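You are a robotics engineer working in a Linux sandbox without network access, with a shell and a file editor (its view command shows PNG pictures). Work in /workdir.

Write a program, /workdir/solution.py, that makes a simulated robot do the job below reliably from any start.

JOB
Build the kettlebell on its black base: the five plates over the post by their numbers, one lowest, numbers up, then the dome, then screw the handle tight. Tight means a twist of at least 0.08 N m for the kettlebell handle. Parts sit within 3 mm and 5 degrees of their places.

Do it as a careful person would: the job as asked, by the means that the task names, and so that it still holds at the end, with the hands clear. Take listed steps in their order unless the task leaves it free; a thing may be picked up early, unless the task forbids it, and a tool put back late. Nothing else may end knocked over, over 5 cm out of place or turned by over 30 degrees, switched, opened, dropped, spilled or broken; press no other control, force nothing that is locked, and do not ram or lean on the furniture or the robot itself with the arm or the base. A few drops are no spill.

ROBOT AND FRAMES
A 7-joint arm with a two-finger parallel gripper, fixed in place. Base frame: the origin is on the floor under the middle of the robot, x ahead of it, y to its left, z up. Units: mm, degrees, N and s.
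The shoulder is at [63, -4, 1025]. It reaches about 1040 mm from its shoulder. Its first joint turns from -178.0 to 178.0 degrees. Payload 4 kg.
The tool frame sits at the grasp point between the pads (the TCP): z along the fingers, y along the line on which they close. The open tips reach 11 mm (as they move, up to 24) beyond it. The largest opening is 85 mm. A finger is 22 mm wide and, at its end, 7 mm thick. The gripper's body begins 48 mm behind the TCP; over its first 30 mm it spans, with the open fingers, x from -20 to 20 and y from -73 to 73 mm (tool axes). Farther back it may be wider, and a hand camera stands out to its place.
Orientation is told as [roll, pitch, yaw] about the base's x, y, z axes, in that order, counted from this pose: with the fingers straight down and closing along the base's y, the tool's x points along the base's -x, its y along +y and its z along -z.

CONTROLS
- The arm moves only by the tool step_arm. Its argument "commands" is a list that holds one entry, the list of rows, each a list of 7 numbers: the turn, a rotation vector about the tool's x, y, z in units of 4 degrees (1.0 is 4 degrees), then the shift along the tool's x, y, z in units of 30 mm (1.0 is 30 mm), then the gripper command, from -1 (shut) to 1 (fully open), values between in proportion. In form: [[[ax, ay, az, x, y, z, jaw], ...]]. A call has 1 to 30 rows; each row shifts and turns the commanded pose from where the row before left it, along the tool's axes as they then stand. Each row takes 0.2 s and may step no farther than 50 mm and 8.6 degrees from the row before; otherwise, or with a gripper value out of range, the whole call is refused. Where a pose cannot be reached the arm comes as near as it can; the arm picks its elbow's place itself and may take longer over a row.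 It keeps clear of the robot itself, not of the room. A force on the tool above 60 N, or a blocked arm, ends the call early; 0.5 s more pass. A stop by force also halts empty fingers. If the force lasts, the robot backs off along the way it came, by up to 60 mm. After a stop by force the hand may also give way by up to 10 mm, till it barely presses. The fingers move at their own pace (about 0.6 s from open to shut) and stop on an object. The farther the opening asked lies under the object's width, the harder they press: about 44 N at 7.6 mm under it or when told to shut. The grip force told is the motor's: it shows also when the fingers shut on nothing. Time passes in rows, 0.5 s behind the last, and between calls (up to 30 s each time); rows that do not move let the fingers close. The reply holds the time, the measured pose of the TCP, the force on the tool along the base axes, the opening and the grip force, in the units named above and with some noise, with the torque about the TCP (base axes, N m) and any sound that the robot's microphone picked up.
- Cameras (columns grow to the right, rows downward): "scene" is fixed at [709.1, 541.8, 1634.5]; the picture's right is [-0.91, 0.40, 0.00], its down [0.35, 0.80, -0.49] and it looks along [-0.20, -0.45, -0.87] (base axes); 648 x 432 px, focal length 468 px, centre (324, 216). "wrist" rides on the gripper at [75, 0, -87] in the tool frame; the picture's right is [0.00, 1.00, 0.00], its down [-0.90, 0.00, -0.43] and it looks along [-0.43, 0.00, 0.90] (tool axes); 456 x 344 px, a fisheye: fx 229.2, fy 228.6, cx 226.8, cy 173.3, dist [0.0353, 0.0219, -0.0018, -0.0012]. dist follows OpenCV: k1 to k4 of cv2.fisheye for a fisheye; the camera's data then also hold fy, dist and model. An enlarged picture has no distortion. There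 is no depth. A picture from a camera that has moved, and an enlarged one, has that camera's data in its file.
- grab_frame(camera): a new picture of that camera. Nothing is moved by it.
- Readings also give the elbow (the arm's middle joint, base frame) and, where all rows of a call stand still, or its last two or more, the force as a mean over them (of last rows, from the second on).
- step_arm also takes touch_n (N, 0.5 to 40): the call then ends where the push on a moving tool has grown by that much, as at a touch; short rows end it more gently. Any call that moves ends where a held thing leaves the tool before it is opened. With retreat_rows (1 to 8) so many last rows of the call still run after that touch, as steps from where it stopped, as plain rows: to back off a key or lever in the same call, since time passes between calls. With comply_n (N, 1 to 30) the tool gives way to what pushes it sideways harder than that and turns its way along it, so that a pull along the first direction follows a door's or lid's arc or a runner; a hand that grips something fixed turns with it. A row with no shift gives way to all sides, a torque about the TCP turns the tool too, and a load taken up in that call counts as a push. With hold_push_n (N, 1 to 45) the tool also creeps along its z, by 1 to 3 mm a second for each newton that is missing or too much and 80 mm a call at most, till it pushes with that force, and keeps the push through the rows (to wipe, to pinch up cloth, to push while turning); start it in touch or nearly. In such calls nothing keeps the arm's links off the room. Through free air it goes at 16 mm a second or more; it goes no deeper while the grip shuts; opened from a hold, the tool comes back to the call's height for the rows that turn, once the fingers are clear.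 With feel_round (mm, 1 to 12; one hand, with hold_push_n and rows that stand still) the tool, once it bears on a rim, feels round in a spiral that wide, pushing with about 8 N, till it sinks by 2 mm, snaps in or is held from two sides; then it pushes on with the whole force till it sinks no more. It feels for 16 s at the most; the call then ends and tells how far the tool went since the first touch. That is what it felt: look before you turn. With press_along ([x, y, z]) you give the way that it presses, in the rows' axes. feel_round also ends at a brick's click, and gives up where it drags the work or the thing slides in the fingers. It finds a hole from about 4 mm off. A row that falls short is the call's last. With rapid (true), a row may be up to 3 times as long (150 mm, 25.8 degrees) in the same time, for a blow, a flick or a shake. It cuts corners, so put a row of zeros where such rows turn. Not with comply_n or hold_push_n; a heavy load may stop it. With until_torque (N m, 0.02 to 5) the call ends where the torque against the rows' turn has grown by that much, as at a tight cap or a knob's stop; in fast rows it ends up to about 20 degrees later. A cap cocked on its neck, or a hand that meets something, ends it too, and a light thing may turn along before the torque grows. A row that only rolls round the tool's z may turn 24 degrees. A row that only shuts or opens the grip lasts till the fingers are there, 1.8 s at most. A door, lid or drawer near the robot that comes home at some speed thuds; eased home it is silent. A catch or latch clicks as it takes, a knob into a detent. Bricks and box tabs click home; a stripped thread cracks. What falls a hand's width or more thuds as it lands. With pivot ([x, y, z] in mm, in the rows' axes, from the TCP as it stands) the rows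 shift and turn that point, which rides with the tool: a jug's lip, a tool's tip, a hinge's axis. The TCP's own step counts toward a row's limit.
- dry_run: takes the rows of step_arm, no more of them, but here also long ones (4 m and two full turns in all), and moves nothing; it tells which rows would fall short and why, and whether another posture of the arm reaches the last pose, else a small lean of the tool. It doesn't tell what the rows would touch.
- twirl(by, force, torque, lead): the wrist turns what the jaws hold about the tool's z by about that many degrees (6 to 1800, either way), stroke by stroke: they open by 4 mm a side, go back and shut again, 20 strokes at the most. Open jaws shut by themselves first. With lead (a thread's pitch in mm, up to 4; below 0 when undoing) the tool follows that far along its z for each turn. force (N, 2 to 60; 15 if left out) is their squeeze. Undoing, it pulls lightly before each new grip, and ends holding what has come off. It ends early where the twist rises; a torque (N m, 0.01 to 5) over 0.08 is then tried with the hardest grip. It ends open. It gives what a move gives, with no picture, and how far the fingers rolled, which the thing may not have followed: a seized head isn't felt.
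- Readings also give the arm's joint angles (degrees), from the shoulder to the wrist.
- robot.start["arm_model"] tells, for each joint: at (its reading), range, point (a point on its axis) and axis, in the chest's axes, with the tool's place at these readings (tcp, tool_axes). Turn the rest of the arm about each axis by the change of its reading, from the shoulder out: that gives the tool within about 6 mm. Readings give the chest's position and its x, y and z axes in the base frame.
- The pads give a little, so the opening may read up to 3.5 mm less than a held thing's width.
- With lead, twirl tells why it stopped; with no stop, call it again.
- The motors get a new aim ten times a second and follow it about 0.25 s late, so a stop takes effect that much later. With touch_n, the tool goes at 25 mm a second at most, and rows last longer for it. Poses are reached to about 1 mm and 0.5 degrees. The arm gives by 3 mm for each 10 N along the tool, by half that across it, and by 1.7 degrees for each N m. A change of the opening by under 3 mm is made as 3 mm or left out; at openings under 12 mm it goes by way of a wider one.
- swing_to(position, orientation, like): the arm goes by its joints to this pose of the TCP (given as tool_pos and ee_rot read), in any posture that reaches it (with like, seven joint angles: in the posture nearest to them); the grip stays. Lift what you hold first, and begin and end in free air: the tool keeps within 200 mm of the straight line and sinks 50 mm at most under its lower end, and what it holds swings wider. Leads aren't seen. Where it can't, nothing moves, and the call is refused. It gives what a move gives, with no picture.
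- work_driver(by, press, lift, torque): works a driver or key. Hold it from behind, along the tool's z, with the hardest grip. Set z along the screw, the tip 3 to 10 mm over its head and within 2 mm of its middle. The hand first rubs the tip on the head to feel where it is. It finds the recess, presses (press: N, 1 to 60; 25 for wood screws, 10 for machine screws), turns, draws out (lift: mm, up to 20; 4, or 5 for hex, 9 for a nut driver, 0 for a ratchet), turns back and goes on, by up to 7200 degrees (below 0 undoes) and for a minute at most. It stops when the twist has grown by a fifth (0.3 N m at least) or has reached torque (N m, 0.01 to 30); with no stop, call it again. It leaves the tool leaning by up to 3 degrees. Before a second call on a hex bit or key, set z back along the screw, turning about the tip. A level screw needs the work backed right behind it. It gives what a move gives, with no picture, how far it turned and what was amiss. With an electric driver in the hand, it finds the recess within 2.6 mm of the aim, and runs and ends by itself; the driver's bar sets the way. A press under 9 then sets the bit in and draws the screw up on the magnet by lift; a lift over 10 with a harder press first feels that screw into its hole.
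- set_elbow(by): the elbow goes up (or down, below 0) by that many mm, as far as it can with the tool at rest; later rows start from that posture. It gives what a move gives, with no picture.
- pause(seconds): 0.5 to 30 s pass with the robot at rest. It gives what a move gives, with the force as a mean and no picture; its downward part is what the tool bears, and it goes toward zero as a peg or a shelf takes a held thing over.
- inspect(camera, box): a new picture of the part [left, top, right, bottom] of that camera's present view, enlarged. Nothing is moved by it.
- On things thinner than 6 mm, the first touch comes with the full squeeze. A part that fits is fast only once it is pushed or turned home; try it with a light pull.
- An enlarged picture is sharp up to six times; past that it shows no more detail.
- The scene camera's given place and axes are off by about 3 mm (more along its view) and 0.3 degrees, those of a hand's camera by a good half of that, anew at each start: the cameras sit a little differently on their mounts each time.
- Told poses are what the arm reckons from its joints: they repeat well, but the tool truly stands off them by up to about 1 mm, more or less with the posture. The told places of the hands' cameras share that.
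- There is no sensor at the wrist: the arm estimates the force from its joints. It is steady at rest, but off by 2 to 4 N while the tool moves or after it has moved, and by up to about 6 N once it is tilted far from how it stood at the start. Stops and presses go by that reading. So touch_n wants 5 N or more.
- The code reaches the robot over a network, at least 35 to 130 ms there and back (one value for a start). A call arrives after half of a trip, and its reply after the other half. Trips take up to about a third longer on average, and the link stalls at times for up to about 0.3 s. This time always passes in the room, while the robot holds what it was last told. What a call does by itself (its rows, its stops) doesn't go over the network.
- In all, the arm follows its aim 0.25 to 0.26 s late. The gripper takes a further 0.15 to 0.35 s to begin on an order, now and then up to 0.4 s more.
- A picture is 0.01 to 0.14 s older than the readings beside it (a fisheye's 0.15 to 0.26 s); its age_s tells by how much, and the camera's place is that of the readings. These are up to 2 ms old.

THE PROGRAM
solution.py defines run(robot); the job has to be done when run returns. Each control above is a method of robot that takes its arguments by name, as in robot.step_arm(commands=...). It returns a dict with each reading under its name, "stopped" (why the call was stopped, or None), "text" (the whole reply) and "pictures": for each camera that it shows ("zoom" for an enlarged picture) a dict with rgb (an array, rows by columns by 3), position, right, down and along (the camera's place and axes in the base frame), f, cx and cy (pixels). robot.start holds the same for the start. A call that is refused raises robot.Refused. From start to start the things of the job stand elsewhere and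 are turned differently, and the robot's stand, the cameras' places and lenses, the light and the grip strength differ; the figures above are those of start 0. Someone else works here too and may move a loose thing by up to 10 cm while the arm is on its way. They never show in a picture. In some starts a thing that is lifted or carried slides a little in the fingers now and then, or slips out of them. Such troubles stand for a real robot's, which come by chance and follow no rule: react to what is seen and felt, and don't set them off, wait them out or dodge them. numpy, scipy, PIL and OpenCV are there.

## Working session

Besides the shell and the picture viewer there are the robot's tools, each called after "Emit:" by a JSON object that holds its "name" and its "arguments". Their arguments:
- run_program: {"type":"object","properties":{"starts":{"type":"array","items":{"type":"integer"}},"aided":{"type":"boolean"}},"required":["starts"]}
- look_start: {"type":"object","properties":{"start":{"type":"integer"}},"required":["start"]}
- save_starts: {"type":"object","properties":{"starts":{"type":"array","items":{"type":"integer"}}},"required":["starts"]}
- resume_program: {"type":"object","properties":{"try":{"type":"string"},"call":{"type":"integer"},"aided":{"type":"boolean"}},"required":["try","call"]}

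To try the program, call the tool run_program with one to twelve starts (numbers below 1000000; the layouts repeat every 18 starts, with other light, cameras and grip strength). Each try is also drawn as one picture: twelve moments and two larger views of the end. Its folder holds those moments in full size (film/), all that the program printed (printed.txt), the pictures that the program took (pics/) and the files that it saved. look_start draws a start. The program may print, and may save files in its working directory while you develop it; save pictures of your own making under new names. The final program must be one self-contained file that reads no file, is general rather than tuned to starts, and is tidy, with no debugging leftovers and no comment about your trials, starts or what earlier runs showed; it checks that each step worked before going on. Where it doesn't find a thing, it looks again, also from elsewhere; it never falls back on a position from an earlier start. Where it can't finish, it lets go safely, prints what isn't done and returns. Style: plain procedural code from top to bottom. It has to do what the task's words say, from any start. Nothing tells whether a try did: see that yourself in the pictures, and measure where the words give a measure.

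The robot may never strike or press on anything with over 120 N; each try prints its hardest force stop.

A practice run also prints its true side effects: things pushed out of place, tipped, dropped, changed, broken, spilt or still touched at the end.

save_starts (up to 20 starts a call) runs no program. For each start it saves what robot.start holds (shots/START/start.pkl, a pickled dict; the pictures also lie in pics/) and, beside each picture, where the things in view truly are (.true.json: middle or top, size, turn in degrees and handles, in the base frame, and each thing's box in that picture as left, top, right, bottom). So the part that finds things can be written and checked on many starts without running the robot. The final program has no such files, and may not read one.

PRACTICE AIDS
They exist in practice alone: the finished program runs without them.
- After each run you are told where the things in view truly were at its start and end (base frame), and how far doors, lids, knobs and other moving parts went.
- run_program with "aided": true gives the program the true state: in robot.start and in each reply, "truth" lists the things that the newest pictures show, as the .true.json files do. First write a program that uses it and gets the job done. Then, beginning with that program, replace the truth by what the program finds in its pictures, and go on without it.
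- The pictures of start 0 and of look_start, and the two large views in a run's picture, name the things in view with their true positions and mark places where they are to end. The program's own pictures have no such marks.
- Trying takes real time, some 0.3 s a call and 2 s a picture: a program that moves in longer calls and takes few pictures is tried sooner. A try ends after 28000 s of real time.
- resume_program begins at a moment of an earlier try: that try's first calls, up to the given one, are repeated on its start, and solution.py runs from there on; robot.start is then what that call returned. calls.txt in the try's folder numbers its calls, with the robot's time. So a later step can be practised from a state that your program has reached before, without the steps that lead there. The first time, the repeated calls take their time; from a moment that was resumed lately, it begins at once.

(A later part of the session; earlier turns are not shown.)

```bash
cd /workdir && sed -n 1,520p dev/act.py
```

```text
# ---------------------------------------------------------------- moving the hand
# A hand pose has the tool's axes, and its origin at GRIP_POINT between the fingertips. Its heading is the
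# direction in which the camera stands out; its lean is a level vector, as long as the angle of the fingers.

GRIP_POINT = np.array([0.0, 0.0, 23.0])
FINGER_WIDTH, FINGER_THICKNESS = 22.0, 7.0
FINGERS_DOWN = np.diag([-1.0, 1.0, -1.0])
WRIST, NEAREST, REACH = np.array([0.0, 0.0, -332.5]), 250.0, 728.0
LOOKING_LEAN, UNREACHABLE = 32.0, 5000
TRAVEL = COUNTER + POST_HEIGHT + 27
AREAS = [((340, 20), (860, 500)), ((340, -400), (860, 80))]
VIEWPOINTS = [(400, 50), (330, -170), (330, 260)]
BODY_BALLS = [(0, 0, -113, 42), (-45, 0, -125, 22), (80, 0, -124, 28), (0, 0, -180, 46), (0, 0, -255, 46), (*WRIST, 52)]


class Mishap(Exception):
    """A step did not come out as planned."""


def hand_axes(heading, lean):
    return turn(np.cross(unit(lean), Z), np.linalg.norm(lean)) @ turn(Z, heading - 180) @ FINGERS_DOWN


def heading_and_lean(pose):
    lean = (180 - tilt_of(pose)) * unit(pose[:3, 2] * [1, 1, 0])
    return bearing(hand_axes(0, np.zeros(3)) @ hand_axes(0, lean).T @ pose[:3, 0]), lean


def leaning_hand(position, heading, lean=LOOKING_LEAN):
    return pose_of(position, hand_axes(heading, lean * direction(heading)))


def azimuth(arm, point):
    return bearing(point - arm.shoulder)


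def tool_pose(reading):
    axes = Rotation.from_euler('xyz', reading['ee_rot'], degrees=True).as_matrix() @ FINGERS_DOWN
    return pose_of(reading['tool_pos'], axes)


def hand_pose(arm):
    return tool_pose(arm.reading) @ pose_of(GRIP_POINT)


def within_reach(arm, pose):
    """The pose, with the fingers leaning outward as far as the arm's length demands."""
    axis = np.cross(direction(azimuth(arm, pose[:3, 3])), Z)
    for angle in range(0, 30):
        eased = pose_of(pose[:3, 3], turn(axis, angle) @ pose[:3, :3])
        if np.linalg.norm(place(eased, WRIST) - arm.shoulder) < REACH:
            return eased
    raise Mishap('a place is out of reach')


def clearance(arm, pose, opening, but=None):
    """The gap between the hand at a pose and what stands about; the fingertips may rest on the counter."""
    y = opening / 2
    finger = np.array([(11, y + 7, 0, -8), (-11, y + 7, 0, -8), (0, y + 5, -24, 12), (0, y + 18, -48, 15),
                       (0, y / 2 + 37, -70, 15), (0, 54, -92, 15)])
    balls = np.vstack([BODY_BALLS, finger, finger * [1, -1, 1, 1]])
    centres, radii = place(pose, balls[:, :3]), balls[:, 3]
    gap = np.min(centres[:, 2] - radii - COUNTER)
    for name, part in arm.known.items():
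        if name != but:
            shape = shape_of(name)
            if name == 'base':
                shape = np.r_[shape, edge([(0, 0, 0), (0, 0, POST_HEIGHT - 4)], tube=6)]
            distance = np.linalg.norm(centres[:, None] - place(part, shape[:, :3]), axis=2)
            gap = min(gap, np.min(distance - radii[:, None] - np.abs(shape[:, 6])))
    return gap


def send(arm, rows, **options):
    """Run rows of turn (degrees) and shift (mm) along the tool's axes; tells whether they were stopped."""
    jaw = arm.opening / 42.5 - 1
    rows = [[*(float(v) / 4 for v in row[:3]), *(float(v) / 30 for v in row[3:]), float(jaw)] for row in rows]
    stopped = None
    while rows and not stopped:
        arm.reading = arm.robot.step_arm(commands=[rows[:30]], **options)
        rows, stopped = rows[30:], arm.reading['stopped']
    if arm.held and arm.reading['width'] < arm.held.width - 8:
        arm.fallen[arm.held.name] = middle_of(arm.held.name, held_pose(arm))
        arm.held = None
        raise Mishap('the part slipped out of the fingers')
    if stopped and not options:
        raise Mishap(stopped)
    return bool(stopped)


def move(arm, goal, step=40.0, **options):
    """Move the hand's grip point straight to a pose, turning it the way that spares the last joint."""
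    here = hand_pose(arm)
    (head0, lean0), (head1, lean1) = heading_and_lean(here), heading_and_lean(goal)
    head0, head1 = (azimuth(arm, p[:3, 3]) + wrap(h - azimuth(arm, p[:3, 3])) for p, h in ((here, head0), (goal, head1)))
    shift = goal[:3, 3] - here[:3, 3]
    count = max(np.linalg.norm(shift) / step, (abs(head1 - head0) + np.linalg.norm(lean1 - lean0)) / 8)
    pace = np.ones(int(count) + 1) if options or count < 1 else np.r_[0.5, np.ones(int(count)), 0.5]
    rows = []
    for share in np.cumsum(pace) / pace.sum():
        there = pose_of(goal[:3, 3] - (1 - share) * shift,
                        hand_axes(head0 + share * (head1 - head0), lean0 + share * (lean1 - lean0)))
        change = pose_of(GRIP_POINT) @ np.linalg.inv(here) @ there @ pose_of(-GRIP_POINT)
        rows.append([*Rotation.from_matrix(change[:3, :3]).as_rotvec(degrees=True), *change[:3, 3]])
        here = there
    stopped = send(arm, rows if options else rows + [np.zeros(6)], **options)
    if not options and np.linalg.norm(hand_pose(arm)[:3, 3] - goal[:3, 3]) > 12:
        raise Mishap('the arm fell short of a pose')
    return stopped


def settle(arm, goal, step=40.0):
    """Move to a pose and take up what the arm's friction and sag leave over."""
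    for _ in range(4):
        move(arm, goal, step)
        error = np.linalg.inv(goal) @ hand_pose(arm)
        if np.linalg.norm(error[:3, 3]) < 0.6 and Rotation.from_matrix(error[:3, :3]).magnitude() < np.radians(0.6):
            break


def travel(arm, goal, step=40.0):
    """Rise clear of the post, then go over to a pose."""
    here = hand_pose(arm)
    if here[2, 3] < TRAVEL - 10 and np.linalg.norm(goal[:2, 3] - here[:2, 3]) > 25:
        move(arm, within_reach(arm, at_height(here, TRAVEL)), step)
    move(arm, within_reach(arm, goal), step)


def unfold(arm):
    """Swing to the first viewpoint, into the posture with the elbow up and the wrist bent down."""
    here = hand_pose(arm)
    if here[2, 3] < COUNTER + 250:
        drawn_in = min(60, np.linalg.norm(here[:2, 3]) - 400) * direction(azimuth(arm, here[:3, 3]))
        rise(arm)
        move(arm, within_reach(arm, shifted(at_height(here, COUNTER + 260), -drawn_in)))
    goal = leaning_hand([*VIEWPOINTS[0], COUNTER + 350], 0, 33) @ pose_of(-GRIP_POINT)
    angles = Rotation.from_matrix(goal[:3, :3] @ FINGERS_DOWN).as_euler('xyz', degrees=True)
    arm.reading = arm.robot.swing_to(position=goal[:3, 3].tolist(), orientation=angles.tolist(),
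                                     like=[azimuth(arm, goal[:3, 3]), 0, 0, 100, 0, 50, 0])


def straighten(arm):
    """Unfold the arm if its elbow has swung far out or its wrist has flipped over."""
    joints = arm.reading['joint angles']
    if abs(joints[2]) > 60 or abs(joints[4]) > 70 or joints[5] < 0:
        unfold(arm)


def lower(arm, height, slack=3.0, step=2.5):
    """Go down gently till something is touched within slack of a height or below; returns the height reached."""
    start = hand_pose(arm)
    for push in (6, 9):
        if not move(arm, at_height(start, height - slack - 7), step, touch_n=push):
            return -np.inf
        if hand_pose(arm)[2, 3] < height + slack:
            break
    return hand_pose(arm)[2, 3]


def set_opening(arm, opening):
    arm.opening = opening
    if opening:
        arm.held = None
    send(arm, [np.zeros(6)] * 2)


# ---------------------------------------------------------------- looking

def photograph(arm, points):
    """An enlarged picture from the hand's camera that takes in these points."""
    tool = tool_pose(arm.reading)
    eye = tool @ arm.mount
    uv = project(dict(arm.lens, right=eye[:3, 0], down=eye[:3, 1], along=eye[:3, 2], position=eye[:3, 3]), points)
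    size = np.array(arm.lens['rgb'].shape[1::-1])
    low = uv.min(0).clip(0, size - 60)
    box = [*low, *uv.max(0).clip(low + 60, size)]
    cam = dict(arm.robot.inspect(camera='wrist', box=[int(v) for v in box])['pictures']['zoom'])
    cam.update(position=cam['position'] + tool[:3, :3] @ arm.offset, tool=tool, width=arm.reading['width'],
               log=cv2.GaussianBlur(np.log(cam['rgb'].astype(np.float32) + 12), (0, 0), 0.8))
    return cam


def around(point, radius):
    return point + np.array(arc(radius, 0))


def follow_leads(arm, views, name, rests, loose=False):
    """Take a closer look at the likeliest places of a part in these pictures; returns its pose or None."""
    leads = [lead for cam, area in views for lead in likely_poses(cam, name, rests, *area)]
    tried = []
    for _, lead in sorted(leads, key=lambda lead: -lead[0]):
        middle = middle_of(name, lead)
        if len(tried) < 4 and all(np.linalg.norm(middle - other) > 40 for other in tried):
            tried.append(middle)
            cam = photograph(arm, around(middle, 110))
            pose, share = spot(cam, name, rests, middle[:2] - 45, middle[:2] + 45, loose)
            note('lead', name, np.round(middle), loose, round(share, 2), None if pose is None else (np.round(middle_of(name, pose), 1), round(tilt_of(pose))))
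            if share > 0.64:
                return pose
    return None


def search_counter(arm, views, name, height):
    """A part's pose from pictures of the whole counter, or None; a fallen one may also be propped or on the stack."""
    rests = resting(name, height)
    if name == 'handle':
        pose = follow_leads(arm, views, name, rests)
    else:
        pose, share = max((spot(cam, name, rests, *area) for cam, area in views), key=lambda found: found[1])
        note('search', name, round(share, 2), None if pose is None else np.round(middle_of(name, pose)))
        pose = pose if share > (0.7 if name in arm.fallen else 0.55) else None
    if pose is None and name in arm.fallen and height == COUNTER:
        lost = np.array([*arm.fallen[name][:2], COUNTER])
        view = photograph(arm, around(lost, 200)), (lost[:2] - 140, lost[:2] + 140)
        rests += resting(name, seat_height(len(arm.stacked)))[:1] + propped(name)
        pose = follow_leads(arm, [view], name, rests, loose=True)
    return pose


def survey(arm, wanted, height=COUNTER):
    """Look over the whole counter, from one viewpoint after another, till the wanted parts are found."""
    for x, y in VIEWPOINTS:
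        travel(arm, at_height(hand_pose(arm), max(hand_pose(arm)[2, 3], TRAVEL + 30)))
        move(arm, leaning_hand([x, y, COUNTER + 350], 0, 33))
        views = [(photograph(arm, [(u, v, COUNTER) for u in np.linspace(low[0] - 30, high[0] + 60, 3)
                                   for v in (low[1] - 60, high[1] + 60)]), (low, high)) for low, high in AREAS]
        found = {name: search_counter(arm, views, name, height) for name in wanted}
        arm.known.update({name: pose for name, pose in found.items() if pose is not None})
        wanted = [name for name, pose in found.items() if pose is None]
        if not wanted:
            return
    raise Mishap(f'cannot find {wanted}')


def look_at(arm, name, height=COUNTER):
    """From where the hand is, find a part near its last known place; returns its pose and the picture."""
    last, rests = middle_of(name, arm.known[name]), resting(name, height)
    loose = name in arm.fallen and height == COUNTER
    for reach in (25, 120):
        cam = photograph(arm, around(last, 65 + reach))
        pose, share = spot(cam, name, rests + [arm.known[name]] * loose, last[:2] - reach, last[:2] + reach, loose)
        note('look', name, reach, round(share, 2), None if pose is None else (np.round(middle_of(name, pose), 1), round(tilt_of(pose))))
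        if share > 0.6:
            arm.known[name] = pose
            return pose, cam
    if height == COUNTER and name != 'base':
        del arm.known[name]
    raise Mishap(f'{name} is no longer where it was')


def calibrate(arm, name):
    """Find how far the camera sits off its told place, by viewing one plate from three headings."""
    if name not in arm.known:
        survey(arm, [name])
    rows, seen = [], []
    for swing in (-75, 75, 0):
        middle = arm.known[name][:3, 3]
        travel(arm, leaning_hand([middle[0], middle[1], TRAVEL], azimuth(arm, middle) + swing))
        pose, cam = look_at(arm, name)
        seen.append(fit([cam], name, pose, rise=10, start=1.5)[0][:3, 3] - COUNTER * Z)
        rows.append(np.c_[X, Y, -cam['tool'][:3, :3]])
    rows, seen = np.vstack(rows), np.concatenate(seen)
    solution = np.linalg.lstsq(rows, seen, rcond=None)[0]
    note('calibrate', np.round(solution, 1), np.round(rows @ solution - seen, 1))
    if np.abs(rows @ solution - seen).max() > 2:
        raise Mishap('the views of the plate disagree')
    arm.offset = arm.offset + solution[2:]
    arm.known[name][:3, 3] = [*solution[:2], COUNTER]


def seat_height(count):
    """The height of the stack's top with so many parts on the base."""
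    return COUNTER + BASE_HEIGHT + PLATE_HEIGHT * min(count, 5) + DOME_HEIGHT * (count > 5)


def top_of_stack(arm):
    """The name of the stack's top part and the height on which it rests."""
    return (arm.stacked[-1], seat_height(len(arm.stacked) - 1)) if arm.stacked else ('base', COUNTER)


def move_stack_to(arm, point):
    for name, height in zip(['base', *arm.stacked], [COUNTER, *map(seat_height, range(6))]):
        arm.known[name] = pose_of([point[0], point[1], height], arm.known.get(name, np.eye(4))[:3, :3])


def find_stack(arm):
    name, height = top_of_stack(arm)
    survey(arm, [name], height)
    move_stack_to(arm, arm.known[name][:3, 3])


def check_stack(arm):
    """With an empty hand over the post: see that the top part sits round the post, and note where that is."""
    name, height = top_of_stack(arm)
    post = arm.known['base'][:3, 3]
    travel(arm, leaning_hand([post[0], post[1], TRAVEL + 10], azimuth(arm, post)))
    pose, cam = look_at(arm, name, height)
    if np.linalg.norm(pose[:2, 3] - post[:2]) > 8:
        post = pose[:3, 3]
        move_stack_to(arm, post)
        travel(arm, leaning_hand([post[0], post[1], TRAVEL + 10], azimuth(arm, post)))
        pose, cam = look_at(arm, name, height)
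    if name != 'dome':
        pose, _ = fit([cam], name, pose, rise=10, start=1.5)
    tip = find_tip(cam, np.array([*pose[:2, 3], COUNTER + POST_HEIGHT]))
    note('stack', name, np.round(pose[:3, 3], 1), height, tip if tip is None else np.round(tip, 1))
    if tip is None or np.linalg.norm(tip[:2] - pose[:2, 3]) > 2.5 or abs(pose[2, 3] - height) > 4:
        raise Mishap(f'{name} does not sit round the post')
    move_stack_to(arm, tip)


# ---------------------------------------------------------------- picking up

DOME_SHOULDER, WINDOW_WALL, HANDLE_ROLL, BAR_DEPTH, TIPPING_LEAN = 12.0, 37.5, 8.0, 21.0, 55.0
HUB_WIDTH, BOSS_WIDTH, BAR_WIDTH = 34.0, 40.5, 20.5
PITCH, THREAD_LEAD_IN, STROKE_END, FIRST_STROKE, TIGHT = 2.0, 7.0, -110.0, 265.0, 0.25
ABOVE_HANDLE = COUNTER + POST_HEIGHT + BAR_HEIGHT + 14
FARTHEST, TRIES = 682.0, 9

Grip = namedtuple('Grip', 'pose width opening use')


def corner_grip(point, heading, lean):
    """A leaning hand with the lower corners of its fingertips beside a point, to take a low part as deep as can be."""
    corner = point + np.interp(lean, [0, 28, 32, TIPPING_LEAN], [-11, -2, -2, 2]) * direction(heading)
    return leaning_hand(corner, heading, lean) @ pose_of(FINGER_WIDTH / 2 * X)


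def plate_grips(name, level, use):
    """Through both windows; or, only to shift the plate, by the rim outside one window."""
    band = PLATE_RADIUS[name] - WINDOW_WALL
    for heading in bearing(level[:3, 0]) + np.array([90, -90]):
        for lean in (32, 30, 28, 0, TIPPING_LEAN):
            fits = lean == TIPPING_LEAN if use == 'tip' else 28 <= lean <= 32
            yield Grip(corner_grip(level[:3, 3], heading, lean), HUB_WIDTH, HUB_WIDTH + 9, use if fits else 'shift')
        for lean, side in product((0, 32), (1, -1)):
            yield Grip(corner_grip(place(level, side * (WINDOW_WALL + band / 2) * X), heading, lean), band, band + 12, 'shift')


def dome_grips(level, outward):
    for swing, lean in product(range(-140, 141, 20), (32, 30, 28, 0)):
        pose = corner_grip(place(level, DOME_SHOULDER * Z), outward + swing, lean)
        yield Grip(pose, BOSS_WIDTH, BOSS_WIDTH + 8.5, 'stack' if lean else 'shift')


def tube_grip(point, heading, lean, use):
    """A grip round the tube of the lying handle, with the fingertips down to the counter."""
    axes = hand_axes(heading, lean)
    corner = np.abs(axes[2, :2]) @ [FINGER_WIDTH / 2, BAR_WIDTH / 2 + 6 + FINGER_THICKNESS]
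    pose = pose_of(point + axes[:, 2] * (COUNTER + corner - point[2]) / axes[2, 2], axes)
    return Grip(pose, BAR_WIDTH, BAR_WIDTH + 11.5, use)


def handle_grips(level, outward, use):
    """By the bar; or, only to shift the lying handle, by a side of its ring."""
    bar, hub = place(level, BAR_HEIGHT * Z), -unit(level[:3, 2] * [1, 1, 0])
    for heading in bearing(level[:3, 0]) + np.array([0, 180]):
        off = np.radians(outward - heading)
        lean = 28 * np.cos(off) * direction(heading)
        if tilt_of(level) < 45:
            for share, fit_for in ((0, use), (1, 'shift')):
                yield Grip(pose_of(bar - BAR_DEPTH * Z, hand_axes(heading, share * lean)), BAR_WIDTH, BAR_WIDTH + 11.5, fit_for)
            continue
        yield tube_grip(bar, heading, HANDLE_ROLL * hub, use)
        yield tube_grip(bar, heading, lean + HANDLE_ROLL * np.sin(off) * direction(heading + 90), 'shift')
        for side, share in product((1, -1), (0, 1)):
            along = bearing(place(level, [side * 49.2, 0, 71.2]) - place(level, [side * 44.8, 0, 50]))
            along += 180 * (wrap(heading - bearing(level[:3, 0])) ** 2 > 1)
            lean = share * 28 * np.cos(np.radians(outward - along)) * direction(along)
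            yield tube_grip(place(level, [side * 47, 0, 60.5]), along, lean, 'last resort')


def grips_on(arm, name, pose, use):
    """The ways to take a part that lies at a pose; those that don't serve the wanted use can only shift it."""
    level, outward = levelled(name, pose), azimuth(arm, middle_of(name, pose))
    grips = (handle_grips(level, outward, use) if name == 'handle' else
             dome_grips(level, outward) if name == 'dome' else plate_grips(name, level, use))
    return [grip._replace(pose=pose @ np.linalg.inv(level) @ grip.pose) for grip in grips]


def awkwardness(arm, pose, opening, but=None):
    """A cost of a hand's pose; above UNREACHABLE it cannot be taken."""
    heading, lean = heading_and_lean(pose)
    swing, gap = abs(wrap(heading - azimuth(arm, pose[:3, 3]))), clearance(arm, pose, opening, but)
    stretch = np.linalg.norm(place(pose, WRIST) - arm.shoulder)
    failed = sum(np.abs(pose - other)[:3].max(0) @ [40, 40, 40, 1] < 25 for other in arm.blocked)
    return (swing + 20 * max(0, 8 - gap) + 300 * (gap < 1) + 400 * failed + 10 * max(0, np.linalg.norm(lean) - 56)
            + UNREACHABLE * (swing > 150 or not NEAREST < stretch < REACH + 4))


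def choose_grip(arm, name, pose, use):
    """The best grip on a part, and its place in the list of grips."""
    grips = grips_on(arm, name, pose, use)
    costs = [round(awkwardness(arm, grip.pose, grip.opening, name), -1) + 300 * (grip.use != use) for grip in grips]
    return grips[np.argmin(costs)], np.argmin(costs)


def view_part(arm, name, use):
    """Go over a part and look at it, following it if it has moved; returns its pose and the picture."""
    straighten(arm)
    if name not in arm.known:
        survey(arm, [name])
    for _ in range(3):
        last = middle_of(name, arm.known[name])
        grip, _ = choose_grip(arm, name, arm.known[name], use)
        view = leaning_hand([*last[:2], TRAVEL], heading_and_lean(grip.pose)[0])
        if name == 'handle':
            aside = 110 * grip.pose[:3, 1] * np.sign(grip.pose[:3, 1] @ (arm.shoulder - last))
            view = at_height(shifted(grip.pose, aside * (tilt_of(arm.known[name]) < 45)), TRAVEL + 10)
        arm.opening = grip.opening
        travel(arm, view)
        pose, cam = look_at(arm, name)
        if np.linalg.norm(middle_of(name, pose) - last) < 20:
            return pose, cam
    raise Mishap(f'{name} does not keep still')


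def approach(arm, name, use):
    """Choose a grip, bring the hand close over it and look again; returns the part's pose and the grip."""
    pose, cam = view_part(arm, name, use)
    if name in PLATE_RADIUS and read_number(cam, pose) == 0:
        use = 'tip'
    grip, choice = choose_grip(arm, name, pose, use)
    note('choice', name, choice, grip.use, round(awkwardness(arm, grip.pose, grip.opening, name)), round(clearance(arm, grip.pose, grip.opening, name), 1))
    if awkwardness(arm, grip.pose, grip.opening, name) > UNREACHABLE:
        raise Mishap(f'{name} cannot be reached')
    arm.opening, upright = grip.opening, name == 'handle' and tilt_of(pose) < 45
    near = within_reach(arm, shifted(grip.pose, (48 if upright else 32) * upward(name, pose)))
    if np.abs(near - hand_pose(arm))[:3, :3].max() > 0.15 or not lies_level(name, pose):
        move(arm, within_reach(arm, at_height(near, max(hand_pose(arm)[2, 3], near[2, 3]))))
    move(arm, near)
    cams = [cam] * (name == 'handle' or not lies_level(name, pose)) + [photograph(arm, around(middle_of(name, pose), 75))]
    pose, share = fit(cams, name, pose, rise=5, lean=5, start=3)
    note('free', name, round(share, 2), np.round(middle_of(name, pose), 1), round(tilt_of(pose), 1))
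    if lies_level(name, pose):
        pose, share = fit(cams, name, levelled(name, pose), rise=0.5, start=2)
    note('close', name, round(share, 2), np.round(middle_of(name, pose), 1))
    if share < 0.5:
        raise Mishap(f'{name} is not under the fingers')
    arm.known[name] = pose
    return pose, grips_on(arm, name, pose, use)[choice]


def upward(name, pose):
    """The direction that would be straight up if the part lay level."""
    return pose[:3, :3] @ levelled(name, pose)[2, :3]


def pick_up(arm, name, use):
    """Grip a part as deep as it goes; arm.held.use tells what the grip that could be had is good for."""
    pose, grip = approach(arm, name, use)
    upright = name == 'handle' and tilt_of(pose) < 45
    up, spare = upward(name, pose), 2.0 if name == 'dome' else 0.5
    settle(arm, shifted(grip.pose, (36 if upright else 18) * up))
    arm.blocked.append(grip.pose)
    if lies_level(name, pose) and not upright:
        short = lower(arm, grip.pose[2, 3]) - grip.pose[2, 3]
        move(arm, shifted(grip.pose, (np.clip(short, -4, 20) + spare) * up))
    else:
        move(arm, shifted(grip.pose, spare * up), 3, touch_n=8)
        short = (hand_pose(arm)[:3, 3] - grip.pose[:3, 3]) @ up - spare
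    note('touch', name, round(short, 1))
    if abs(short) > 4:
        raise Mishap(f'the fingers did not get down beside {name}')
    set_opening(arm, 0)
    note('grip', name, arm.reading['width'], round(grip.width, 1), np.round(hand_pose(arm)[:3, 3] - grip.pose[:3, 3], 1))
    if abs(arm.reading['width'] - grip.width) > 3:
        raise Mishap(f'the grip on {name} failed')
    arm.blocked.pop()
    inside = np.linalg.inv(hand_pose(arm)) @ pose
    inside[1, 3] = (np.linalg.inv(grip.pose) @ pose)[1, 3]
    arm.held = SimpleNamespace(name=name, width=arm.reading['width'], opening=grip.opening, use=grip.use,
                               inside=inside, home=levelled(name, pose))
    del arm.known[name]
    if name == 'dome' and 'handle' in arm.known:
        away = min((pose[:3, 3] - spine_of(arm.known['handle'])) * [1, 1, 0], key=np.linalg.norm)
        if np.linalg.norm(away) < 60:
            move(arm, shifted(hand_pose(arm), (62 - np.linalg.norm(away)) * unit(away) + 2 * Z), 4)


def held_pose(arm):
    return hand_pose(arm) @ arm.held.inside


def hand_for(arm, position, heading):
    """The hand's pose that holds the part level with its origin at a position."""
    axes = leaning_hand(position, heading, LOOKING_LEAN * (arm.held.name != 'handle'))[:3, :3]
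    axes = rotation_between(axes @ arm.held.inside[:3, 2], Z) @ axes
    return pose_of(position - axes @ arm.held.inside[:3, 3], axes)


def see_held(arm):
    """Measure how the held part sits in the hand; returns the picture."""
    name, pose = arm.held.name, held_pose(arm)
    cam = photograph(arm, around(middle_of(name, pose), 72 if name == 'handle' else 62))
    pose, share = best_fit([cam], name, pose, rise=4, lean=4)
    inside = np.linalg.inv(cam['tool'] @ pose_of(GRIP_POINT)) @ pose
    note('held', name, round(share, 2), np.round(inside[:3, 3] - arm.held.inside[:3, 3], 1),
         np.round(Rotation.from_matrix(inside[:3, :3] @ arm.held.inside[:3, :3].T).as_rotvec(degrees=True), 1))
    if share < 0.5:
        raise Mishap(f'cannot see how {name} sits in the hand')
    arm.held.inside = inside
    return cam


def hand_at(arm, pose):
    """The hand's pose that puts the held part at a pose."""
    return pose @ np.linalg.inv(arm.held.inside)


def rise(arm):
    """Go straight up, till the fingers and what they hold are clear of the post."""
    hand = hand_pose(arm)
    hanging = max(0, hand[2, 3] - lowest_point(arm.held.name, held_pose(arm)) - 12) if arm.held else 0
    if hand[2, 3] < TRAVEL + hanging:
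        move(arm, within_reach(arm, at_height(hand, TRAVEL + hanging)), 20)
```

```bash
cd /workdir && sed -n 520,960p dev/act.py; cat dev/log.py dev/harness.py dev/build.sh; cat dev/show.py; cat dev/ev.py; cat /tmp/g1.py /tmp/g2.py; ls runs
```

```text
def set_down(arm, goal):
    """Lower the held part at a pose on the counter till it bears, and open the fingers."""
    name, hand = arm.held.name, hand_at(arm, goal)
    settle(arm, shifted(hand, 16 * Z), 20)
    short = lower(arm, hand[2, 3], 12) - hand[2, 3]
    note('set down', name, round(short, 1))
    if abs(short) > 6:
        arm.fallen[name] = middle_of(name, goal)
    if short < -12:
        lower(arm, COUNTER)
    move(arm, shifted(hand_pose(arm), 0.7 * Z))
    set_opening(arm, arm.held.opening + 12 * (name == 'handle'))
    arm.known[name] = goal


def free_place(arm, name):
    """Of the places where the plates lay at first, a near and empty one that is well clear of the stack."""
    others = [middle_of(other, pose) for other, pose in arm.known.items() if other != name]

    def merit(point):
        room = min(np.linalg.norm((point - other)[:2]) for other in others)
        return (min(np.linalg.norm((point - post_top(arm))[:2]), 300) - 0.3 * abs(point[1] + 100)
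                - max(0, np.linalg.norm((point - arm.shoulder)[:2]) - 540) - 20 * max(0, 125 - room))

    return max((point + [x, y, 0] for point in arm.places for x in (20, 0) for y in (0, -30, 30)), key=merit)


def lay_out(arm):
    """Set the held part down in a free place, level and turned so that it is easy to take."""
    name, home, target = arm.held.name, arm.held.home, free_place(arm, arm.held.name)
    goals = []
    for swing in (0, 180) if name == 'handle' else (40, 140, 220, 320):
        goal = pose_of(home[:3, 3], turn(Z, azimuth(arm, target) + swing - bearing(home[:3, 0])) @ home[:3, :3])
        goals.append(shifted(goal, (target - middle_of(name, goal)) * [1, 1, 0]))
    goal = min(goals, key=lambda goal: awkwardness(arm, hand_at(arm, goal), arm.held.opening))
    path = np.linspace(middle_of(name, held_pose(arm)), target, 20)
    if any(np.linalg.norm((path - part[:3, 3])[:, :2], axis=1).min() < 135 for part in arm.known.values()):
        rise(arm)
    else:
        move(arm, within_reach(arm, shifted(hand_pose(arm), 25 * Z)), 20)
    move(arm, within_reach(arm, at_height(hand_at(arm, goal), max(hand_pose(arm)[2, 3], hand_at(arm, goal)[2, 3] + 25))), 25)
    set_down(arm, goal)
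    rise(arm)


def tip_over(arm):
    """Roll a plate that is held number down past the upright, stand it on its rim and let it sink over."""
    name, target = arm.held.name, free_place(arm, arm.held.name)
    ends = [leaning_hand(target + 40 * Z, azimuth(arm, target) + side, 5 - TIPPING_LEAN) for side in (90, -90)]
    end = max(ends, key=lambda hand: np.linalg.norm(place(hand, -150 * Z) - post_top(arm)) - 20 * max(0, 20 - clearance(arm, hand, 43)))
    rise(arm)
    move(arm, leaning_hand([*target[:2], TRAVEL], heading_and_lean(end)[0], TIPPING_LEAN), 25)
    move(arm, at_height(end, TRAVEL))
    goal = end @ arm.held.inside
    set_down(arm, shifted(goal, (COUNTER - lowest_point(name, goal)) * Z))
    del arm.known[name]
    arm.fallen[name] = target
    move(arm, hand_pose(arm) @ pose_of(-85 * Z), 8)
    move(arm, at_height(hand_pose(arm), TRAVEL + 60))
    unfold(arm)


# ---------------------------------------------------------------- plates and dome

def post_top(arm):
    return np.array([*arm.known['base'][:2, 3], COUNTER + POST_HEIGHT])


def aim_at_post(arm):
    """Bring the held part's hole just over the post, by sighting the post through it."""
    heading, blind = azimuth(arm, post_top(arm)), 0
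    rise(arm)
    move(arm, hand_for(arm, post_top(arm) + 18 * Z, heading), 30)
    for _ in range(7):
        settle(arm, hand_for(arm, post_top(arm) + 14 * Z, heading))
        cam = see_held(arm)
        tip = find_tip(cam, post_top(arm), (arm.held.name, held_pose(arm)))
        if tip is None:
            blind += 1
            if blind > 1:
                return False
            continue
        move_stack_to(arm, tip)
        note('aim', np.round(tip, 1), np.round(held_pose(arm)[:3, 3] - tip, 1), round(tilt_of(held_pose(arm)), 1))
        if np.linalg.norm(held_pose(arm)[:2, 3] - tip[:2]) < 2 and tilt_of(held_pose(arm)) < 2.5:
            settle(arm, hand_for(arm, tip + 5 * Z, heading))
            return True
    return False


def press_down(arm, count, **options):
    send(arm, [np.zeros(6)] * count, hold_push_n=10, press_along=(-hand_pose(arm)[2, :3]).tolist(), **options)


def slide_down_post(arm):
    """Lower the held part along the post till it rests on the stack."""
    seat = seat_height(len(arm.stacked))
    for _ in range(4):
        lower(arm, hand_pose(arm)[2, 3] - held_pose(arm)[2, 3] + seat, step=3.5)
        gap = held_pose(arm)[2, 3] - seat
        note('down', round(gap, 1), arm.reading['force'])
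        if -3.5 < gap < 11:
            return
        if gap < 0:
            break
        if gap + seat > COUNTER + POST_HEIGHT - 3:
            press_down(arm, 3, feel_round=4)
        else:
            press_down(arm, 5, comply_n=4)
    raise Mishap(f'{arm.held.name} did not go down the post')


def landed_on_post(arm, name):
    """Find a part that was lost; tells whether it sits in its place on the stack after all."""
    survey(arm, [name])
    pose, post = arm.known[name], post_top(arm)
    if abs(pose[2, 3] - seat_height(len(arm.stacked))) > 8 or tilt_of(pose) > 10:
        return False
    arm.stacked.append(name)
    move_stack_to(arm, pose[:3, 3])
    try:
        check_stack(arm)
        return True
    except Mishap:
        arm.stacked.pop()
        move_stack_to(arm, post)
        arm.known[name] = pose
        return False


def stack_part(arm, name):
    if name in arm.stacked:
        arm.stacked.pop()
        arm.fallen[name] = arm.known.pop(name)[:3, 3]
    if name in arm.fallen:
        if name not in arm.known and landed_on_post(arm, name):
            return
    elif not arm.stack_seen:
        find_post(arm)
    for _ in range(4):
        pick_up(arm, name, 'stack')
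        if arm.held.use == 'stack':
            break
        (tip_over if arm.held.use == 'tip' else lay_out)(arm)
    else:
        raise Mishap(f'{name} cannot be taken the right way')
    if not aim_at_post(arm):
        arm.stack_seen = False
        find_stack(arm)
        if not aim_at_post(arm):
            raise Mishap('the post is not under the hole')
    slide_down_post(arm)
    pose = held_pose(arm)
    move(arm, shifted(hand_pose(arm), Z))
    set_opening(arm, arm.held.opening)
    arm.stacked.append(name)
    arm.known[name] = pose
    check_stack(arm)
    arm.stack_seen = True


# ---------------------------------------------------------------- the handle

def upend_handle(arm):
    """Roll the handle, held as it lay, about its bar and stand it on its hub."""
    home, target = arm.held.home, free_place(arm, 'handle')
    heading = heading_and_lean(hand_pose(arm))[0]
    side = np.sign(np.cross(direction(heading), -home[:3, 2])[2])
    goals = [pose_of(target, turn(Z, bearing(home[:3, 0]) + azimuth(arm, target) + side * swing - heading))
             for swing in (35, 50, 20)]
    goal = max(goals, key=lambda goal: min(clearance(arm, shifted(hand_at(arm, goal), 30 * Z), 44), 30))
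    note('upend', side, [round(clearance(arm, shifted(hand_at(arm, g), 30 * Z), 44)) for g in goals])
    move(arm, at_height(hand_pose(arm), COUNTER + BAR_HEIGHT + 20), 20)
    move(arm, shifted(hand_at(arm, goal), 24 * Z), 20)
    see_held(arm)
    set_down(arm, goal)
    hand = hand_pose(arm)
    move(arm, shifted(hand, -45 * unit(hand[:3, 2] * [1, 1, 0])), 15)
    unfold(arm)


def stand_handle_ready(arm):
    """Get the handle to stand on its hub in a free place, where it can be taken from straight above."""
    if 'handle' not in arm.known:
        survey(arm, ['handle'])
    for _ in range(4):
        pose = arm.known['handle']
        in_place = lies_level('handle', pose) and np.linalg.norm((middle_of('handle', pose) - free_place(arm, 'handle'))[:2]) < 70
        if in_place and tilt_of(pose) < 45:
            return
        pick_up(arm, 'handle', 'upend' if in_place else 'shift')
        (upend_handle if arm.held.use == 'upend' and tilt_of(arm.held.home) > 45 else lay_out)(arm)
    raise Mishap('the handle cannot be stood up')


def twist(arm, angle, per_row=6.0, **options):
    """Turn the hand clockwise about its axis, following the thread down; tells whether the torque stopped it."""
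    count = int(np.ceil(abs(angle) / per_row))
    return send(arm, [[0, 0, angle / count, 0, 0, PITCH * angle / count / 360]] * count, **options)


def swing_left(arm):
    """How much farther the hand may turn clockwise."""
    return wrap(heading_and_lean(hand_pose(arm))[0] - azimuth(arm, post_top(arm))) - STROKE_END


def hold_handle_over_post(arm):
    """Take the upright handle, hold it just over the post and see that neither has moved."""
    stand_handle_ready(arm)
    find_post(arm)
    pick_up(arm, 'handle', 'screw')
    if tilt_of(arm.held.home) > 45 or arm.held.use != 'screw':
        raise Mishap('the handle does not stand ready')
    post = post_top(arm)
    heading = azimuth(arm, post) + STROKE_END + FIRST_STROKE
    above = hand_for(arm, post + 22 * Z, heading)
    move(arm, within_reach(arm, at_height(hand_pose(arm), above[2, 3])), 25)
    move(arm, within_reach(arm, above), 25)
    settle(arm, hand_for(arm, post + 14 * Z, heading))
    cam, planned = photograph(arm, around(post + 40 * Z, 70)), held_pose(arm)
    pose, share = best_fit([cam], 'handle', planned, rise=0.5, lean=0.3)
    dome, seen = best_fit([dict(cam, tube=spine_of(pose))], 'dome', arm.known['dome'], rise=0.5)
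    note('over post', round(share, 2), np.round(pose[:3, 3] - planned[:3, 3], 1), round(seen, 2), np.round(dome[:2, 3] - post[:2], 1))
    if seen < 0.5 or np.linalg.norm(dome[:2, 3] - post[:2]) > 4:
        arm.stack_seen = False
        raise Mishap('the stack is not under the handle')
    if share < 0.55 or np.linalg.norm(pose[:2, 3] - planned[:2, 3]) > 6:
        raise Mishap('the handle has slid in the fingers')


def thread_holds(arm):
    """Pull lightly at the handle; tells whether it stayed on the post."""
    before = hand_pose(arm)[2, 3]
    send(arm, [[0, 0, 0, 0, 0, -3]] * 5 + [np.zeros(6)] * 2, touch_n=30)
    note('pull', round(hand_pose(arm)[2, 3] - before, 1), arm.reading['force'])
    if hand_pose(arm)[2, 3] > before + 4 and arm.reading['force'][2] > -11:
        return False
    send(arm, [[0, 0, 0, 0, 0, 3]] * 3, touch_n=30)
    return True


def start_thread(arm):
    """Set the handle on the post, feeling for the hole if need be, and turn it till the thread holds it."""
    hold_handle_over_post(arm)
    above, post = hand_pose(arm), post_top(arm)
    for feel in (False, True):
        landed = lower(arm, above[2, 3] - 14 - THREAD_LEAD_IN, 5)
        note('on post', np.round(held_pose(arm)[:3, 3] - post, 1), arm.reading['force'])
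        if landed == -np.inf:
            arm.stack_seen = False
            raise Mishap('the handle missed the post')
        if feel and held_pose(arm)[2, 3] > post[2] - 3:
            press_down(arm, 3, feel_round=5)
            note('felt', np.round(held_pose(arm)[:3, 3] - post, 1), arm.reading['force'])
        stopped = twist(arm, swing_left(arm), hold_push_n=8, until_torque=0.6)
        note('first stroke', stopped, np.round(held_pose(arm)[:3, 3] - post, 1), arm.reading['force'])
        if thread_holds(arm):
            return let_go_of_bar(arm)
        move(arm, at_height(hand_pose(arm), above[2, 3]), 10)
        settle(arm, above)
    raise Mishap('the thread did not catch')


def let_go_of_bar(arm):
    """Open the fingers, note how the handle on the post is turned, and rise above it."""
    hand = hand_pose(arm)
    arm.known['handle'] = pose_of(post_top(arm) - (THREAD_LEAD_IN + 4) * Z, turn(Z, heading_and_lean(hand)[0]))
    set_opening(arm, 50)
    move(arm, within_reach(arm, at_height(hand, ABOVE_HANDLE)), 20)


def see_handle_on_post(arm):
    """From the side, find how the handle stands on the post; returns the gap between it and the dome."""
    post, last = post_top(arm), arm.known['handle']
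    outward = azimuth(arm, post)
    heading = max((outward - 90, outward + 90), key=lambda h: abs((direction(h) - direction(outward)) @ last[:3, 1]))
    view = post - 110 * direction(outward) + 35 * direction(heading)
    move(arm, within_reach(arm, at_height(hand_pose(arm), ABOVE_HANDLE)))
    move(arm, leaning_hand([*view[:2], ABOVE_HANDLE], heading, 0))
    cam = photograph(arm, around(middle_of('handle', last), 85))
    for yaws in ([0], range(-90, 90, 12)):
        pose, share = max((best_fit([cam], 'handle', last @ pose_of(np.zeros(3), turn(Z, yaw)), rise=5) for yaw in yaws),
                          key=lambda found: found[1])
        sight, off = middle_of('handle', pose) - cam['position'], post - pose[:3, 3]
        pose = shifted(pose, sight * (off[:2] @ sight[:2]) / (sight[:2] @ sight[:2]))
        note('on the post', round(share, 2), np.round(off, 1), np.round(pose[:3, 3] - [*post[:2], seat_height(6)], 1),
             round(wrap(bearing(pose[:3, 0]) - bearing(last[:3, 0])), 1))
        if share > 0.55 and np.linalg.norm(off[:2]) < 8 and np.linalg.norm((pose[:3, 3] - post)[:2]) < 3.5:
            arm.known['handle'] = pose_of([*post[:2], pose[2, 3]], pose[:3, :3])
            return pose[2, 3] - seat_height(6)
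    find_stack(arm)
    arm.known['handle'] = pose_of([*post_top(arm)[:2], last[2, 3]], last[:3, :3])
    raise Mishap('the handle is not seen on the post')


def grip_bar(arm):
    """Grip the handle on the post from the heading that leaves the longest stroke."""
    straighten(arm)
    post, pose = post_top(arm), arm.known['handle']
    start = azimuth(arm, post) + STROKE_END + 85
    axes = hand_axes(start + (bearing(pose[:3, 0]) - start) % 180, np.zeros(3))
    grip = pose_of(place(pose, (BAR_HEIGHT - BAR_DEPTH) * Z), axes)
    move(arm, within_reach(arm, at_height(grip, ABOVE_HANDLE)))
    settle(arm, at_height(grip, ABOVE_HANDLE - 8))
    if move(arm, grip, 5, touch_n=15):
        raise Mishap('the fingers did not get down beside the bar')
    set_opening(arm, 0)
    if abs(arm.reading['width'] - BAR_WIDTH) > 3:
        raise Mishap('the grip on the bar failed')


def standing_torque(arm):
    """The torque about the vertical, as a mean of a few readings at rest."""
    readings = [arm.robot.pause(seconds=0.5)['torque'][2] for _ in range(4)]
    note('torque', readings)
    return np.mean(readings)


def turn_home(arm):
    """Turn on a little from a stop and open the fingers; returns the torque that the handle was bearing."""
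    twist(arm, 12, 1.5)
    loaded = standing_torque(arm)
    set_opening(arm, 50)
    return loaded - standing_torque(arm)


def tighten(arm):
    """Screw the handle down, stroke by stroke, till it bears a firm twist and is seen to sit on the dome."""
    see_handle_on_post(arm)
    for _ in range(12):
        grip_bar(arm)
        stopped = twist(arm, swing_left(arm), until_torque=0.3)
        note('stroke', stopped, round(swing_left(arm), 1), arm.reading['force'], arm.reading['torque'], arm.reading['width'])
        tight = stopped and turn_home(arm) > TIGHT
        let_go_of_bar(arm)
        if tight and see_handle_on_post(arm) < 2.5:
            return
    raise Mishap('the handle does not get tight')


# ---------------------------------------------------------------- the job

def set_up(robot):
    start = robot.start
    lens = start['pictures']['wrist']
    eye = pose_of(lens['position'], np.c_[lens['right'], lens['down'], lens['along']])
    shoulder = np.array(start['chest position']) + [start['arm_model']['point'][0][0], 0, 0]
    return SimpleNamespace(robot=robot, reading=start, lens=lens, mount=np.linalg.inv(tool_pose(start)) @ eye,
                           offset=np.zeros(3), shoulder=shoulder, opening=85, held=None, known={}, stacked=[],
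                           places=[], blocked=[], fallen={}, stack_seen=False)


def find_parts(arm):
    """Look the counter over; what is missed now is sought again when its turn comes."""
    unfold(arm)
    try:
        survey(arm, [*PLATE_RADIUS, 'base', 'dome', 'handle'])
    except Mishap as trouble:
        print(trouble)
    arm.places = [arm.known[name][:3, 3].copy() for name in PLATE_RADIUS if name in arm.known]
    if not arm.places:
        raise Mishap('no plate is to be seen')
    arm.stack_seen = 'base' in arm.known


def fetch_stack(arm):
    """Lift the base a little by its post and bring it near enough for an upright hand."""
    post, outward = post_top(arm), azimuth(arm, post_top(arm))
    shift = (FARTHEST - 20 - np.linalg.norm((post - arm.shoulder)[:2])) * direction(outward)
    grip = corner_grip(post - 12 * Z, outward, LOOKING_LEAN)
    arm.opening = 30
    settle(arm, shifted(grip, 20 * Z))
    if move(arm, grip, 5, touch_n=12):
        raise Mishap('the fingers did not get down beside the post')
    set_opening(arm, 0)
    for step in (10 * Z, 10 * Z + shift, shift):
        move(arm, shifted(grip, step), 6)
    note('fetch', arm.reading['width'], arm.reading['force'])
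    set_opening(arm, 40)
    rise(arm)
    move_stack_to(arm, post + shift)


def find_post(arm):
    if not arm.stack_seen:
        find_stack(arm)
    arm.stack_seen = False
    check_stack(arm)
    if np.linalg.norm((post_top(arm) - arm.shoulder)[:2]) > FARTHEST:
        fetch_stack(arm)
        check_stack(arm)
    arm.stack_seen = True


def draw_back(arm):
    """After a mishap: set down what is held, free the fingers and rise clear."""
    try:
        if arm.held:
            lay_out(arm)
    except Mishap:
        if arm.held:
            arm.fallen[arm.held.name] = held_pose(arm)[:3, 3]
            lower(arm, COUNTER)
    set_opening(arm, max(arm.opening, min(arm.reading['width'] + 12, 85)))
    rise(arm)
    straighten(arm)


def attempt(arm, task, step, *arguments):
    """Try a step till it works, a few times at most, drawing back after each mishap."""
    for _ in range(TRIES):
        try:
            step(arm, *arguments)
            return True
        except (Mishap, arm.robot.Refused) as trouble:
            print(f'{task}: {trouble}')
        for _ in range(3):
            try:
                draw_back(arm)
                break
            except (Mishap, arm.robot.Refused) as trouble:
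                print(f'drawing back: {trouble}')
    return False


def run(robot):
    arm = set_up(robot)
    steps = [('find the parts', find_parts), ('calibrate the camera', calibrate, 1), ('find the post', find_post),
             *((f'stack plate {number}', stack_part, number) for number in PLATE_RADIUS),
             ('put on the dome', stack_part, 'dome'), ('start the handle on its thread', start_thread),
             ('screw the handle tight', tighten), ('move the hand clear', unfold)]
    while steps and attempt(arm, *steps[0]):
        steps.pop(0)
    print('Not done: ' + ', '.join(step[0] for step in steps) if steps else 'The kettlebell is built.')


import pickle as _pk
_L = SimpleNamespace(n=0, arm=None, T={})
def note(*a):
    with open('notes.txt', 'a') as o: print('%5.1f #%d' % (_L.arm.reading['clock'], _L.n), *a, file=o)
_print = print
def print(*a, **k):
    if 'file' not in k: note('PRINT', *a)
    _print(*a, **k)
_set_up, _photo, _send = set_up, photograph, send
class _Spy:
    def __init__(s, r): s.r = r; s.start = r.start; s.Refused = r.Refused
    def __getattr__(s, k):
        def f(**kw):
            r = getattr(s.r, k)(**kw)
            if r.get('truth'): _L.T = {t['name']: t for t in r['truth']}
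            if 'tool_pos' in r:
                h = _L.arm and _L.arm.held
                tn = h and ({1: 'red', 2: 'orange', 3: 'yellow', 4: 'green', 5: 'blue'}[h.name] + ' weight plate' if h.name in PLATE_RADIUS else 'kettlebell ' + h.name)
                tt = h and {t['name']: t for t in r.get('truth') or []}.get(tn)
                slid = tt and ('SLID', np.round(np.array(tt['centre']) - place(tool_pose(r) @ pose_of(GRIP_POINT) @ h.inside, Z * {'dome': 13, 'handle': 53}.get(h.name, 5)), 1).tolist(), tt['tilt'])
                with open('moves.txt', 'a') as o:
                    print(r['clock'], k, len(kw.get('commands', [[]])[0]), {a: b for a, b in kw.items() if a != 'commands'}, r['tool_pos'], r['ee_rot'], 'F', r['force'], 'T', r['torque'], 'w', r['width'], r['finger_force'], r['joint angles'], r['stopped'], slid or '',
                          [l for l in r['text'].split('\n') if l.split(':')[0] not in ('clock', 'tool_pos', 'ee_rot', 'force', 'torque', 'width', 'finger_force', 'joint angles', 'elbow', 'chest position', 'chest axes', 'mean force', "joints allow a turn about the tool's z of") and not l.startswith('stopped')], file=o)
            return r
        return f
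def set_up(robot):
    _L.arm = _set_up(_Spy(robot)); return _L.arm
def photograph(arm, points):
    import sys
    cam = _photo(arm, points); _L.n += 1
    _pk.dump(dict(cam={k: v for k, v in cam.items() if k != 'log'}, truth=_L.T, known={k: v.copy() for k, v in arm.known.items()}, held=arm.held and dict(vars(arm.held)), grip=GRIP_POINT, stacked=list(arm.stacked), who=sys._getframe(1).f_code.co_name, clock=arm.reading['clock']), open('c%03d.pkl' % _L.n, 'wb'))
    return cam


# DEV: let go of each part once near the post
_move = move
_H = SimpleNamespace(done=set(), rng=None, want=DROP if 'DROP' in globals() else (1, 2, 3, 4, 5, 'dome', 'handle'))
def move(arm, goal, step=40.0, **options):
    h = arm.held
    if h and h.name in _H.want and h.name not in _H.done and h.use in ('stack', 'screw') and 'base' in arm.known:
        here, post = hand_pose(arm), post_top(arm)
        if np.linalg.norm((goal[:3, 3] - post)[:2]) < 20 and np.linalg.norm((here[:3, 3] - post)[:2]) > 60:
            if _H.rng is None: _H.rng = np.random.default_rng(int(arm.lens['rgb'].sum()) % 100003)
            _H.done.add(h.name)
            d = _H.rng.uniform(3, 85)
            back = unit((here[:3, 3] - goal[:3, 3]) * [1, 1, 0])
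            _move(arm, within_reach(arm, shifted(goal, d * back)), step)
            lost = middle_of(h.name, held_pose(arm))
            set_opening(arm, h.opening + 6)
            r = arm.robot.pause(seconds=1)
            r = arm.robot.grab_frame(camera='scene')
            tn = {1: 'red', 2: 'orange', 3: 'yellow', 4: 'green', 5: 'blue'}[h.name] + ' weight plate' if h.name in PLATE_RADIUS else 'kettlebell ' + h.name
            t = {t['name']: t for t in r.get('truth') or []}.get(tn)
            note('DROP', h.name, 'd', round(d), t and (np.round(np.array(t['centre']) - [*post[:2], COUNTER]).tolist(), 'tilt', t['tilt'], 'yaw', t['yaw']))
            arm.fallen[h.name] = lost
            raise Mishap('dropped')
    return _move(arm, goal, step, **options)
_attempt = attempt
def attempt(arm, task, step, *a):
    if step is tighten: return False
    ok = _attempt(arm, task, step, *a)
    if not ok: note('FAILED', task)
    return ok
TRIES = 6
cd /workdir && cat dev/see.py dev/act.py dev/log.py $1 > solution.py && python -c "import solution"
import sys; sys.path.insert(0,'/workdir/dev')
from ev import *
ims=[]
for a in sys.argv[3:]:
    f,n=a.split(':'); n=int(n) if n.isdigit() else n
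    cam,d=lc('runs/%s.pkl'%f)
    im=np.clip(cam['rgb']*(150/np.percentile(cam['rgb'],80)),0,255).astype(np.uint8).copy()
    if n!='-' and tname(n) in d['truth']:
        p=tpose(d,n); im=draw(cam,n,p,im,k=1); q,s=best_fit([cam],n,p); print(a,'share from truth',round(s,2),np.round(q[:3,3]-p[:3,3],1),looks_right(cam,n,q), 'eye',np.round(cam['position']))
    ims.append(cv2.resize(im,(500,int(500*im.shape[0]/im.shape[1]))))
mont(sys.argv[1],ims,int(sys.argv[2]))
import sys,pickle,time; sys.path.insert(0,'/workdir/dev')
from see import *
R0=np.diag([-1.,1,-1])
STARTS=[18,19,20,22,23,26,27,28,29,31,32,35]
COL={1:'red',2:'orange',3:'yellow',4:'green',5:'blue'}
def tname(n): return COL[n]+' weight plate' if n in COL else 'kettlebell '+n
def load(f,reading=None):
    r=pickle.load(open(f,'rb')); cam=dict(list(r['pictures'].values())[0]); rd=reading or r['reading']
    cam['tool']=pose_of(rd['tool_pos'],Rotation.from_euler('xyz',rd['ee_rot'],degrees=True).as_matrix()@R0); cam['width']=rd['width']
    cam['log']=cv2.GaussianBlur(np.log(cam['rgb'].astype(np.float32) + 12), (0, 0), 0.8)
    return cam,{t['name']:t for t in r.get('truth',[])}
UP=pose_of([0,0,COUNTER]); LY=pose_of([0,0,COUNTER+LYING_HUB_HEIGHT],turn(X,LYING_TILT))
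def draw(cam,name,pose,im=None,k=2,col=(255,0,255)):
    if im is None: im=cv2.resize(cam['rgb'],None,fx=k,fy=k,interpolation=cv2.INTER_CUBIC); im=np.clip(im*(140/np.percentile(im,80)),0,255).astype(np.uint8)
    P,_,_=outline(name,pose,cam['position']); v=in_view(cam,P)
    for (u,w),s in zip((project(cam,P)+0.5)*k-0.5,v): cv2.circle(im,(int(round(u)),int(round(w))),1,col if s else (0,255,255),-1)
    return im
def mont(f,ims,cols):
    h=max(i.shape[0] for i in ims);w=max(i.shape[1] for i in ims)
    W=np.zeros((h*((len(ims)+cols-1)//cols),w*cols,3),np.uint8)
    for j,i in enumerate(ims): W[(j//cols)*h:(j//cols)*h+i.shape[0],(j%cols)*w:(j%cols)*w+i.shape[1]]=i
    cv2.imwrite(f,W[...,::-1])
def note(*a): pass
import see; see.note=note
def lc(f):
    d=pickle.load(open(f,'rb')); cam=d['cam']; cam['log']=cv2.GaussianBlur(np.log(cam['rgb'].astype(np.float32) + 12), (0, 0), 0.8); return cam,d
def tpose(d,n):
    t=d['truth'][tname(n)]; c=np.array(t['centre'])
    if n=='handle':
        R=turn(Z,t['yaw'])@turn(X,t['tilt']); return pose_of(c-R@np.array([0,0,53.]),R)
    return pose_of(c-Z*{'base':56,'dome':13}.get(n,5),turn(Z,t['yaw']))
import sys,glob; sys.path.insert(0,'/workdir/dev'); sys.path.insert(0,'/workdir')
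from ev import tpose,lc,tname
import pickle, json
import solution as S, numpy as np
from types import SimpleNamespace
for k in range(18):
    f=glob.glob('/workdir/shots/%d/pics/*scene*.true.json'%k)[0]; t=json.load(open(f)); t=t['things'] if isinstance(t,dict) and 'things' in t else t
    if k==0: print(type(t), str(t)[:300])
    d={'truth':{x['name']:x for x in t}}
    known={n:tpose(d,n) for n in (1,2,3,4,5,'base','dome','handle') if tname(n) in d['truth']}
    arm=SimpleNamespace(shoulder=np.array([60,0,1025.]),known=known,blocked=[],stacked=[],places=[known[n][:3,3].copy() for n in range(1,6) if n in known])
    out=[]
    for n in (1,2,3,4,5,'dome','handle'):
        if n not in known: out.append('?'); continue
        p=S.levelled(n,known[n]); g,i=S.choose_grip(arm,n,p,'shift' if n=='handle' else 'stack')
        out.append('%s:%s%d c%d g%d'%(n,g.use[:2],i,S.awkwardness(arm,g.pose,g.opening,n),S.clearance(arm,g.pose,g.opening,n)))
        if n!='handle': arm.stacked.append(n); S.move_stack_to(arm,known['base'][:3,3])
    print(k,*out,np.round(S.free_place(arm,'handle')))
import sys; sys.path.insert(0,'/workdir/dev'); sys.path.insert(0,'/workdir')
from ev import tpose,lc,tname
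import solution as S, numpy as np
from types import SimpleNamespace
cam,d=lc('runs/017_start73/c090.pkl')
arm=SimpleNamespace(shoulder=np.array([60,0,1025.]),known=d['known'],blocked=[],stacked=d['stacked'])
p=d['known'][5]; print(np.round(p,2))
for i,g in enumerate(S.grips_on(arm,5,p,'stack')):
    h,l=S.heading_and_lean(g.pose); print(i,g.use,round(h),np.round(l),round(S.awkwardness(arm,g.pose,g.opening,5)),round(S.clearance(arm,g.pose,g.opening,5),1),round(np.linalg.norm(S.place(g.pose,S.WRIST)-arm.shoulder)))
002_start10
003_start3
004_start14
005_start14
006_start3
007_start3
008_start3
009_start3
010_start3
011_start18
011_start19
011_start20
011_start22
011_start23
011_start26
011_start27
011_start28
011_start29
011_start31
011_start32
011_start35
012_start36
012_start46
013_start36
013_start39
013_start46
014_start37
014_start39
014_start40
014_start45
015_start36
015_start37
015_start40
015_start45
016_start56
016_start59
016_start60
016_start61
016_start62
016_start64
016_start65
016_start66
016_start67
016_start68
016_start69
016_start71
017_start72
017_start73
017_start75
017_start77
017_start79
017_start89
```

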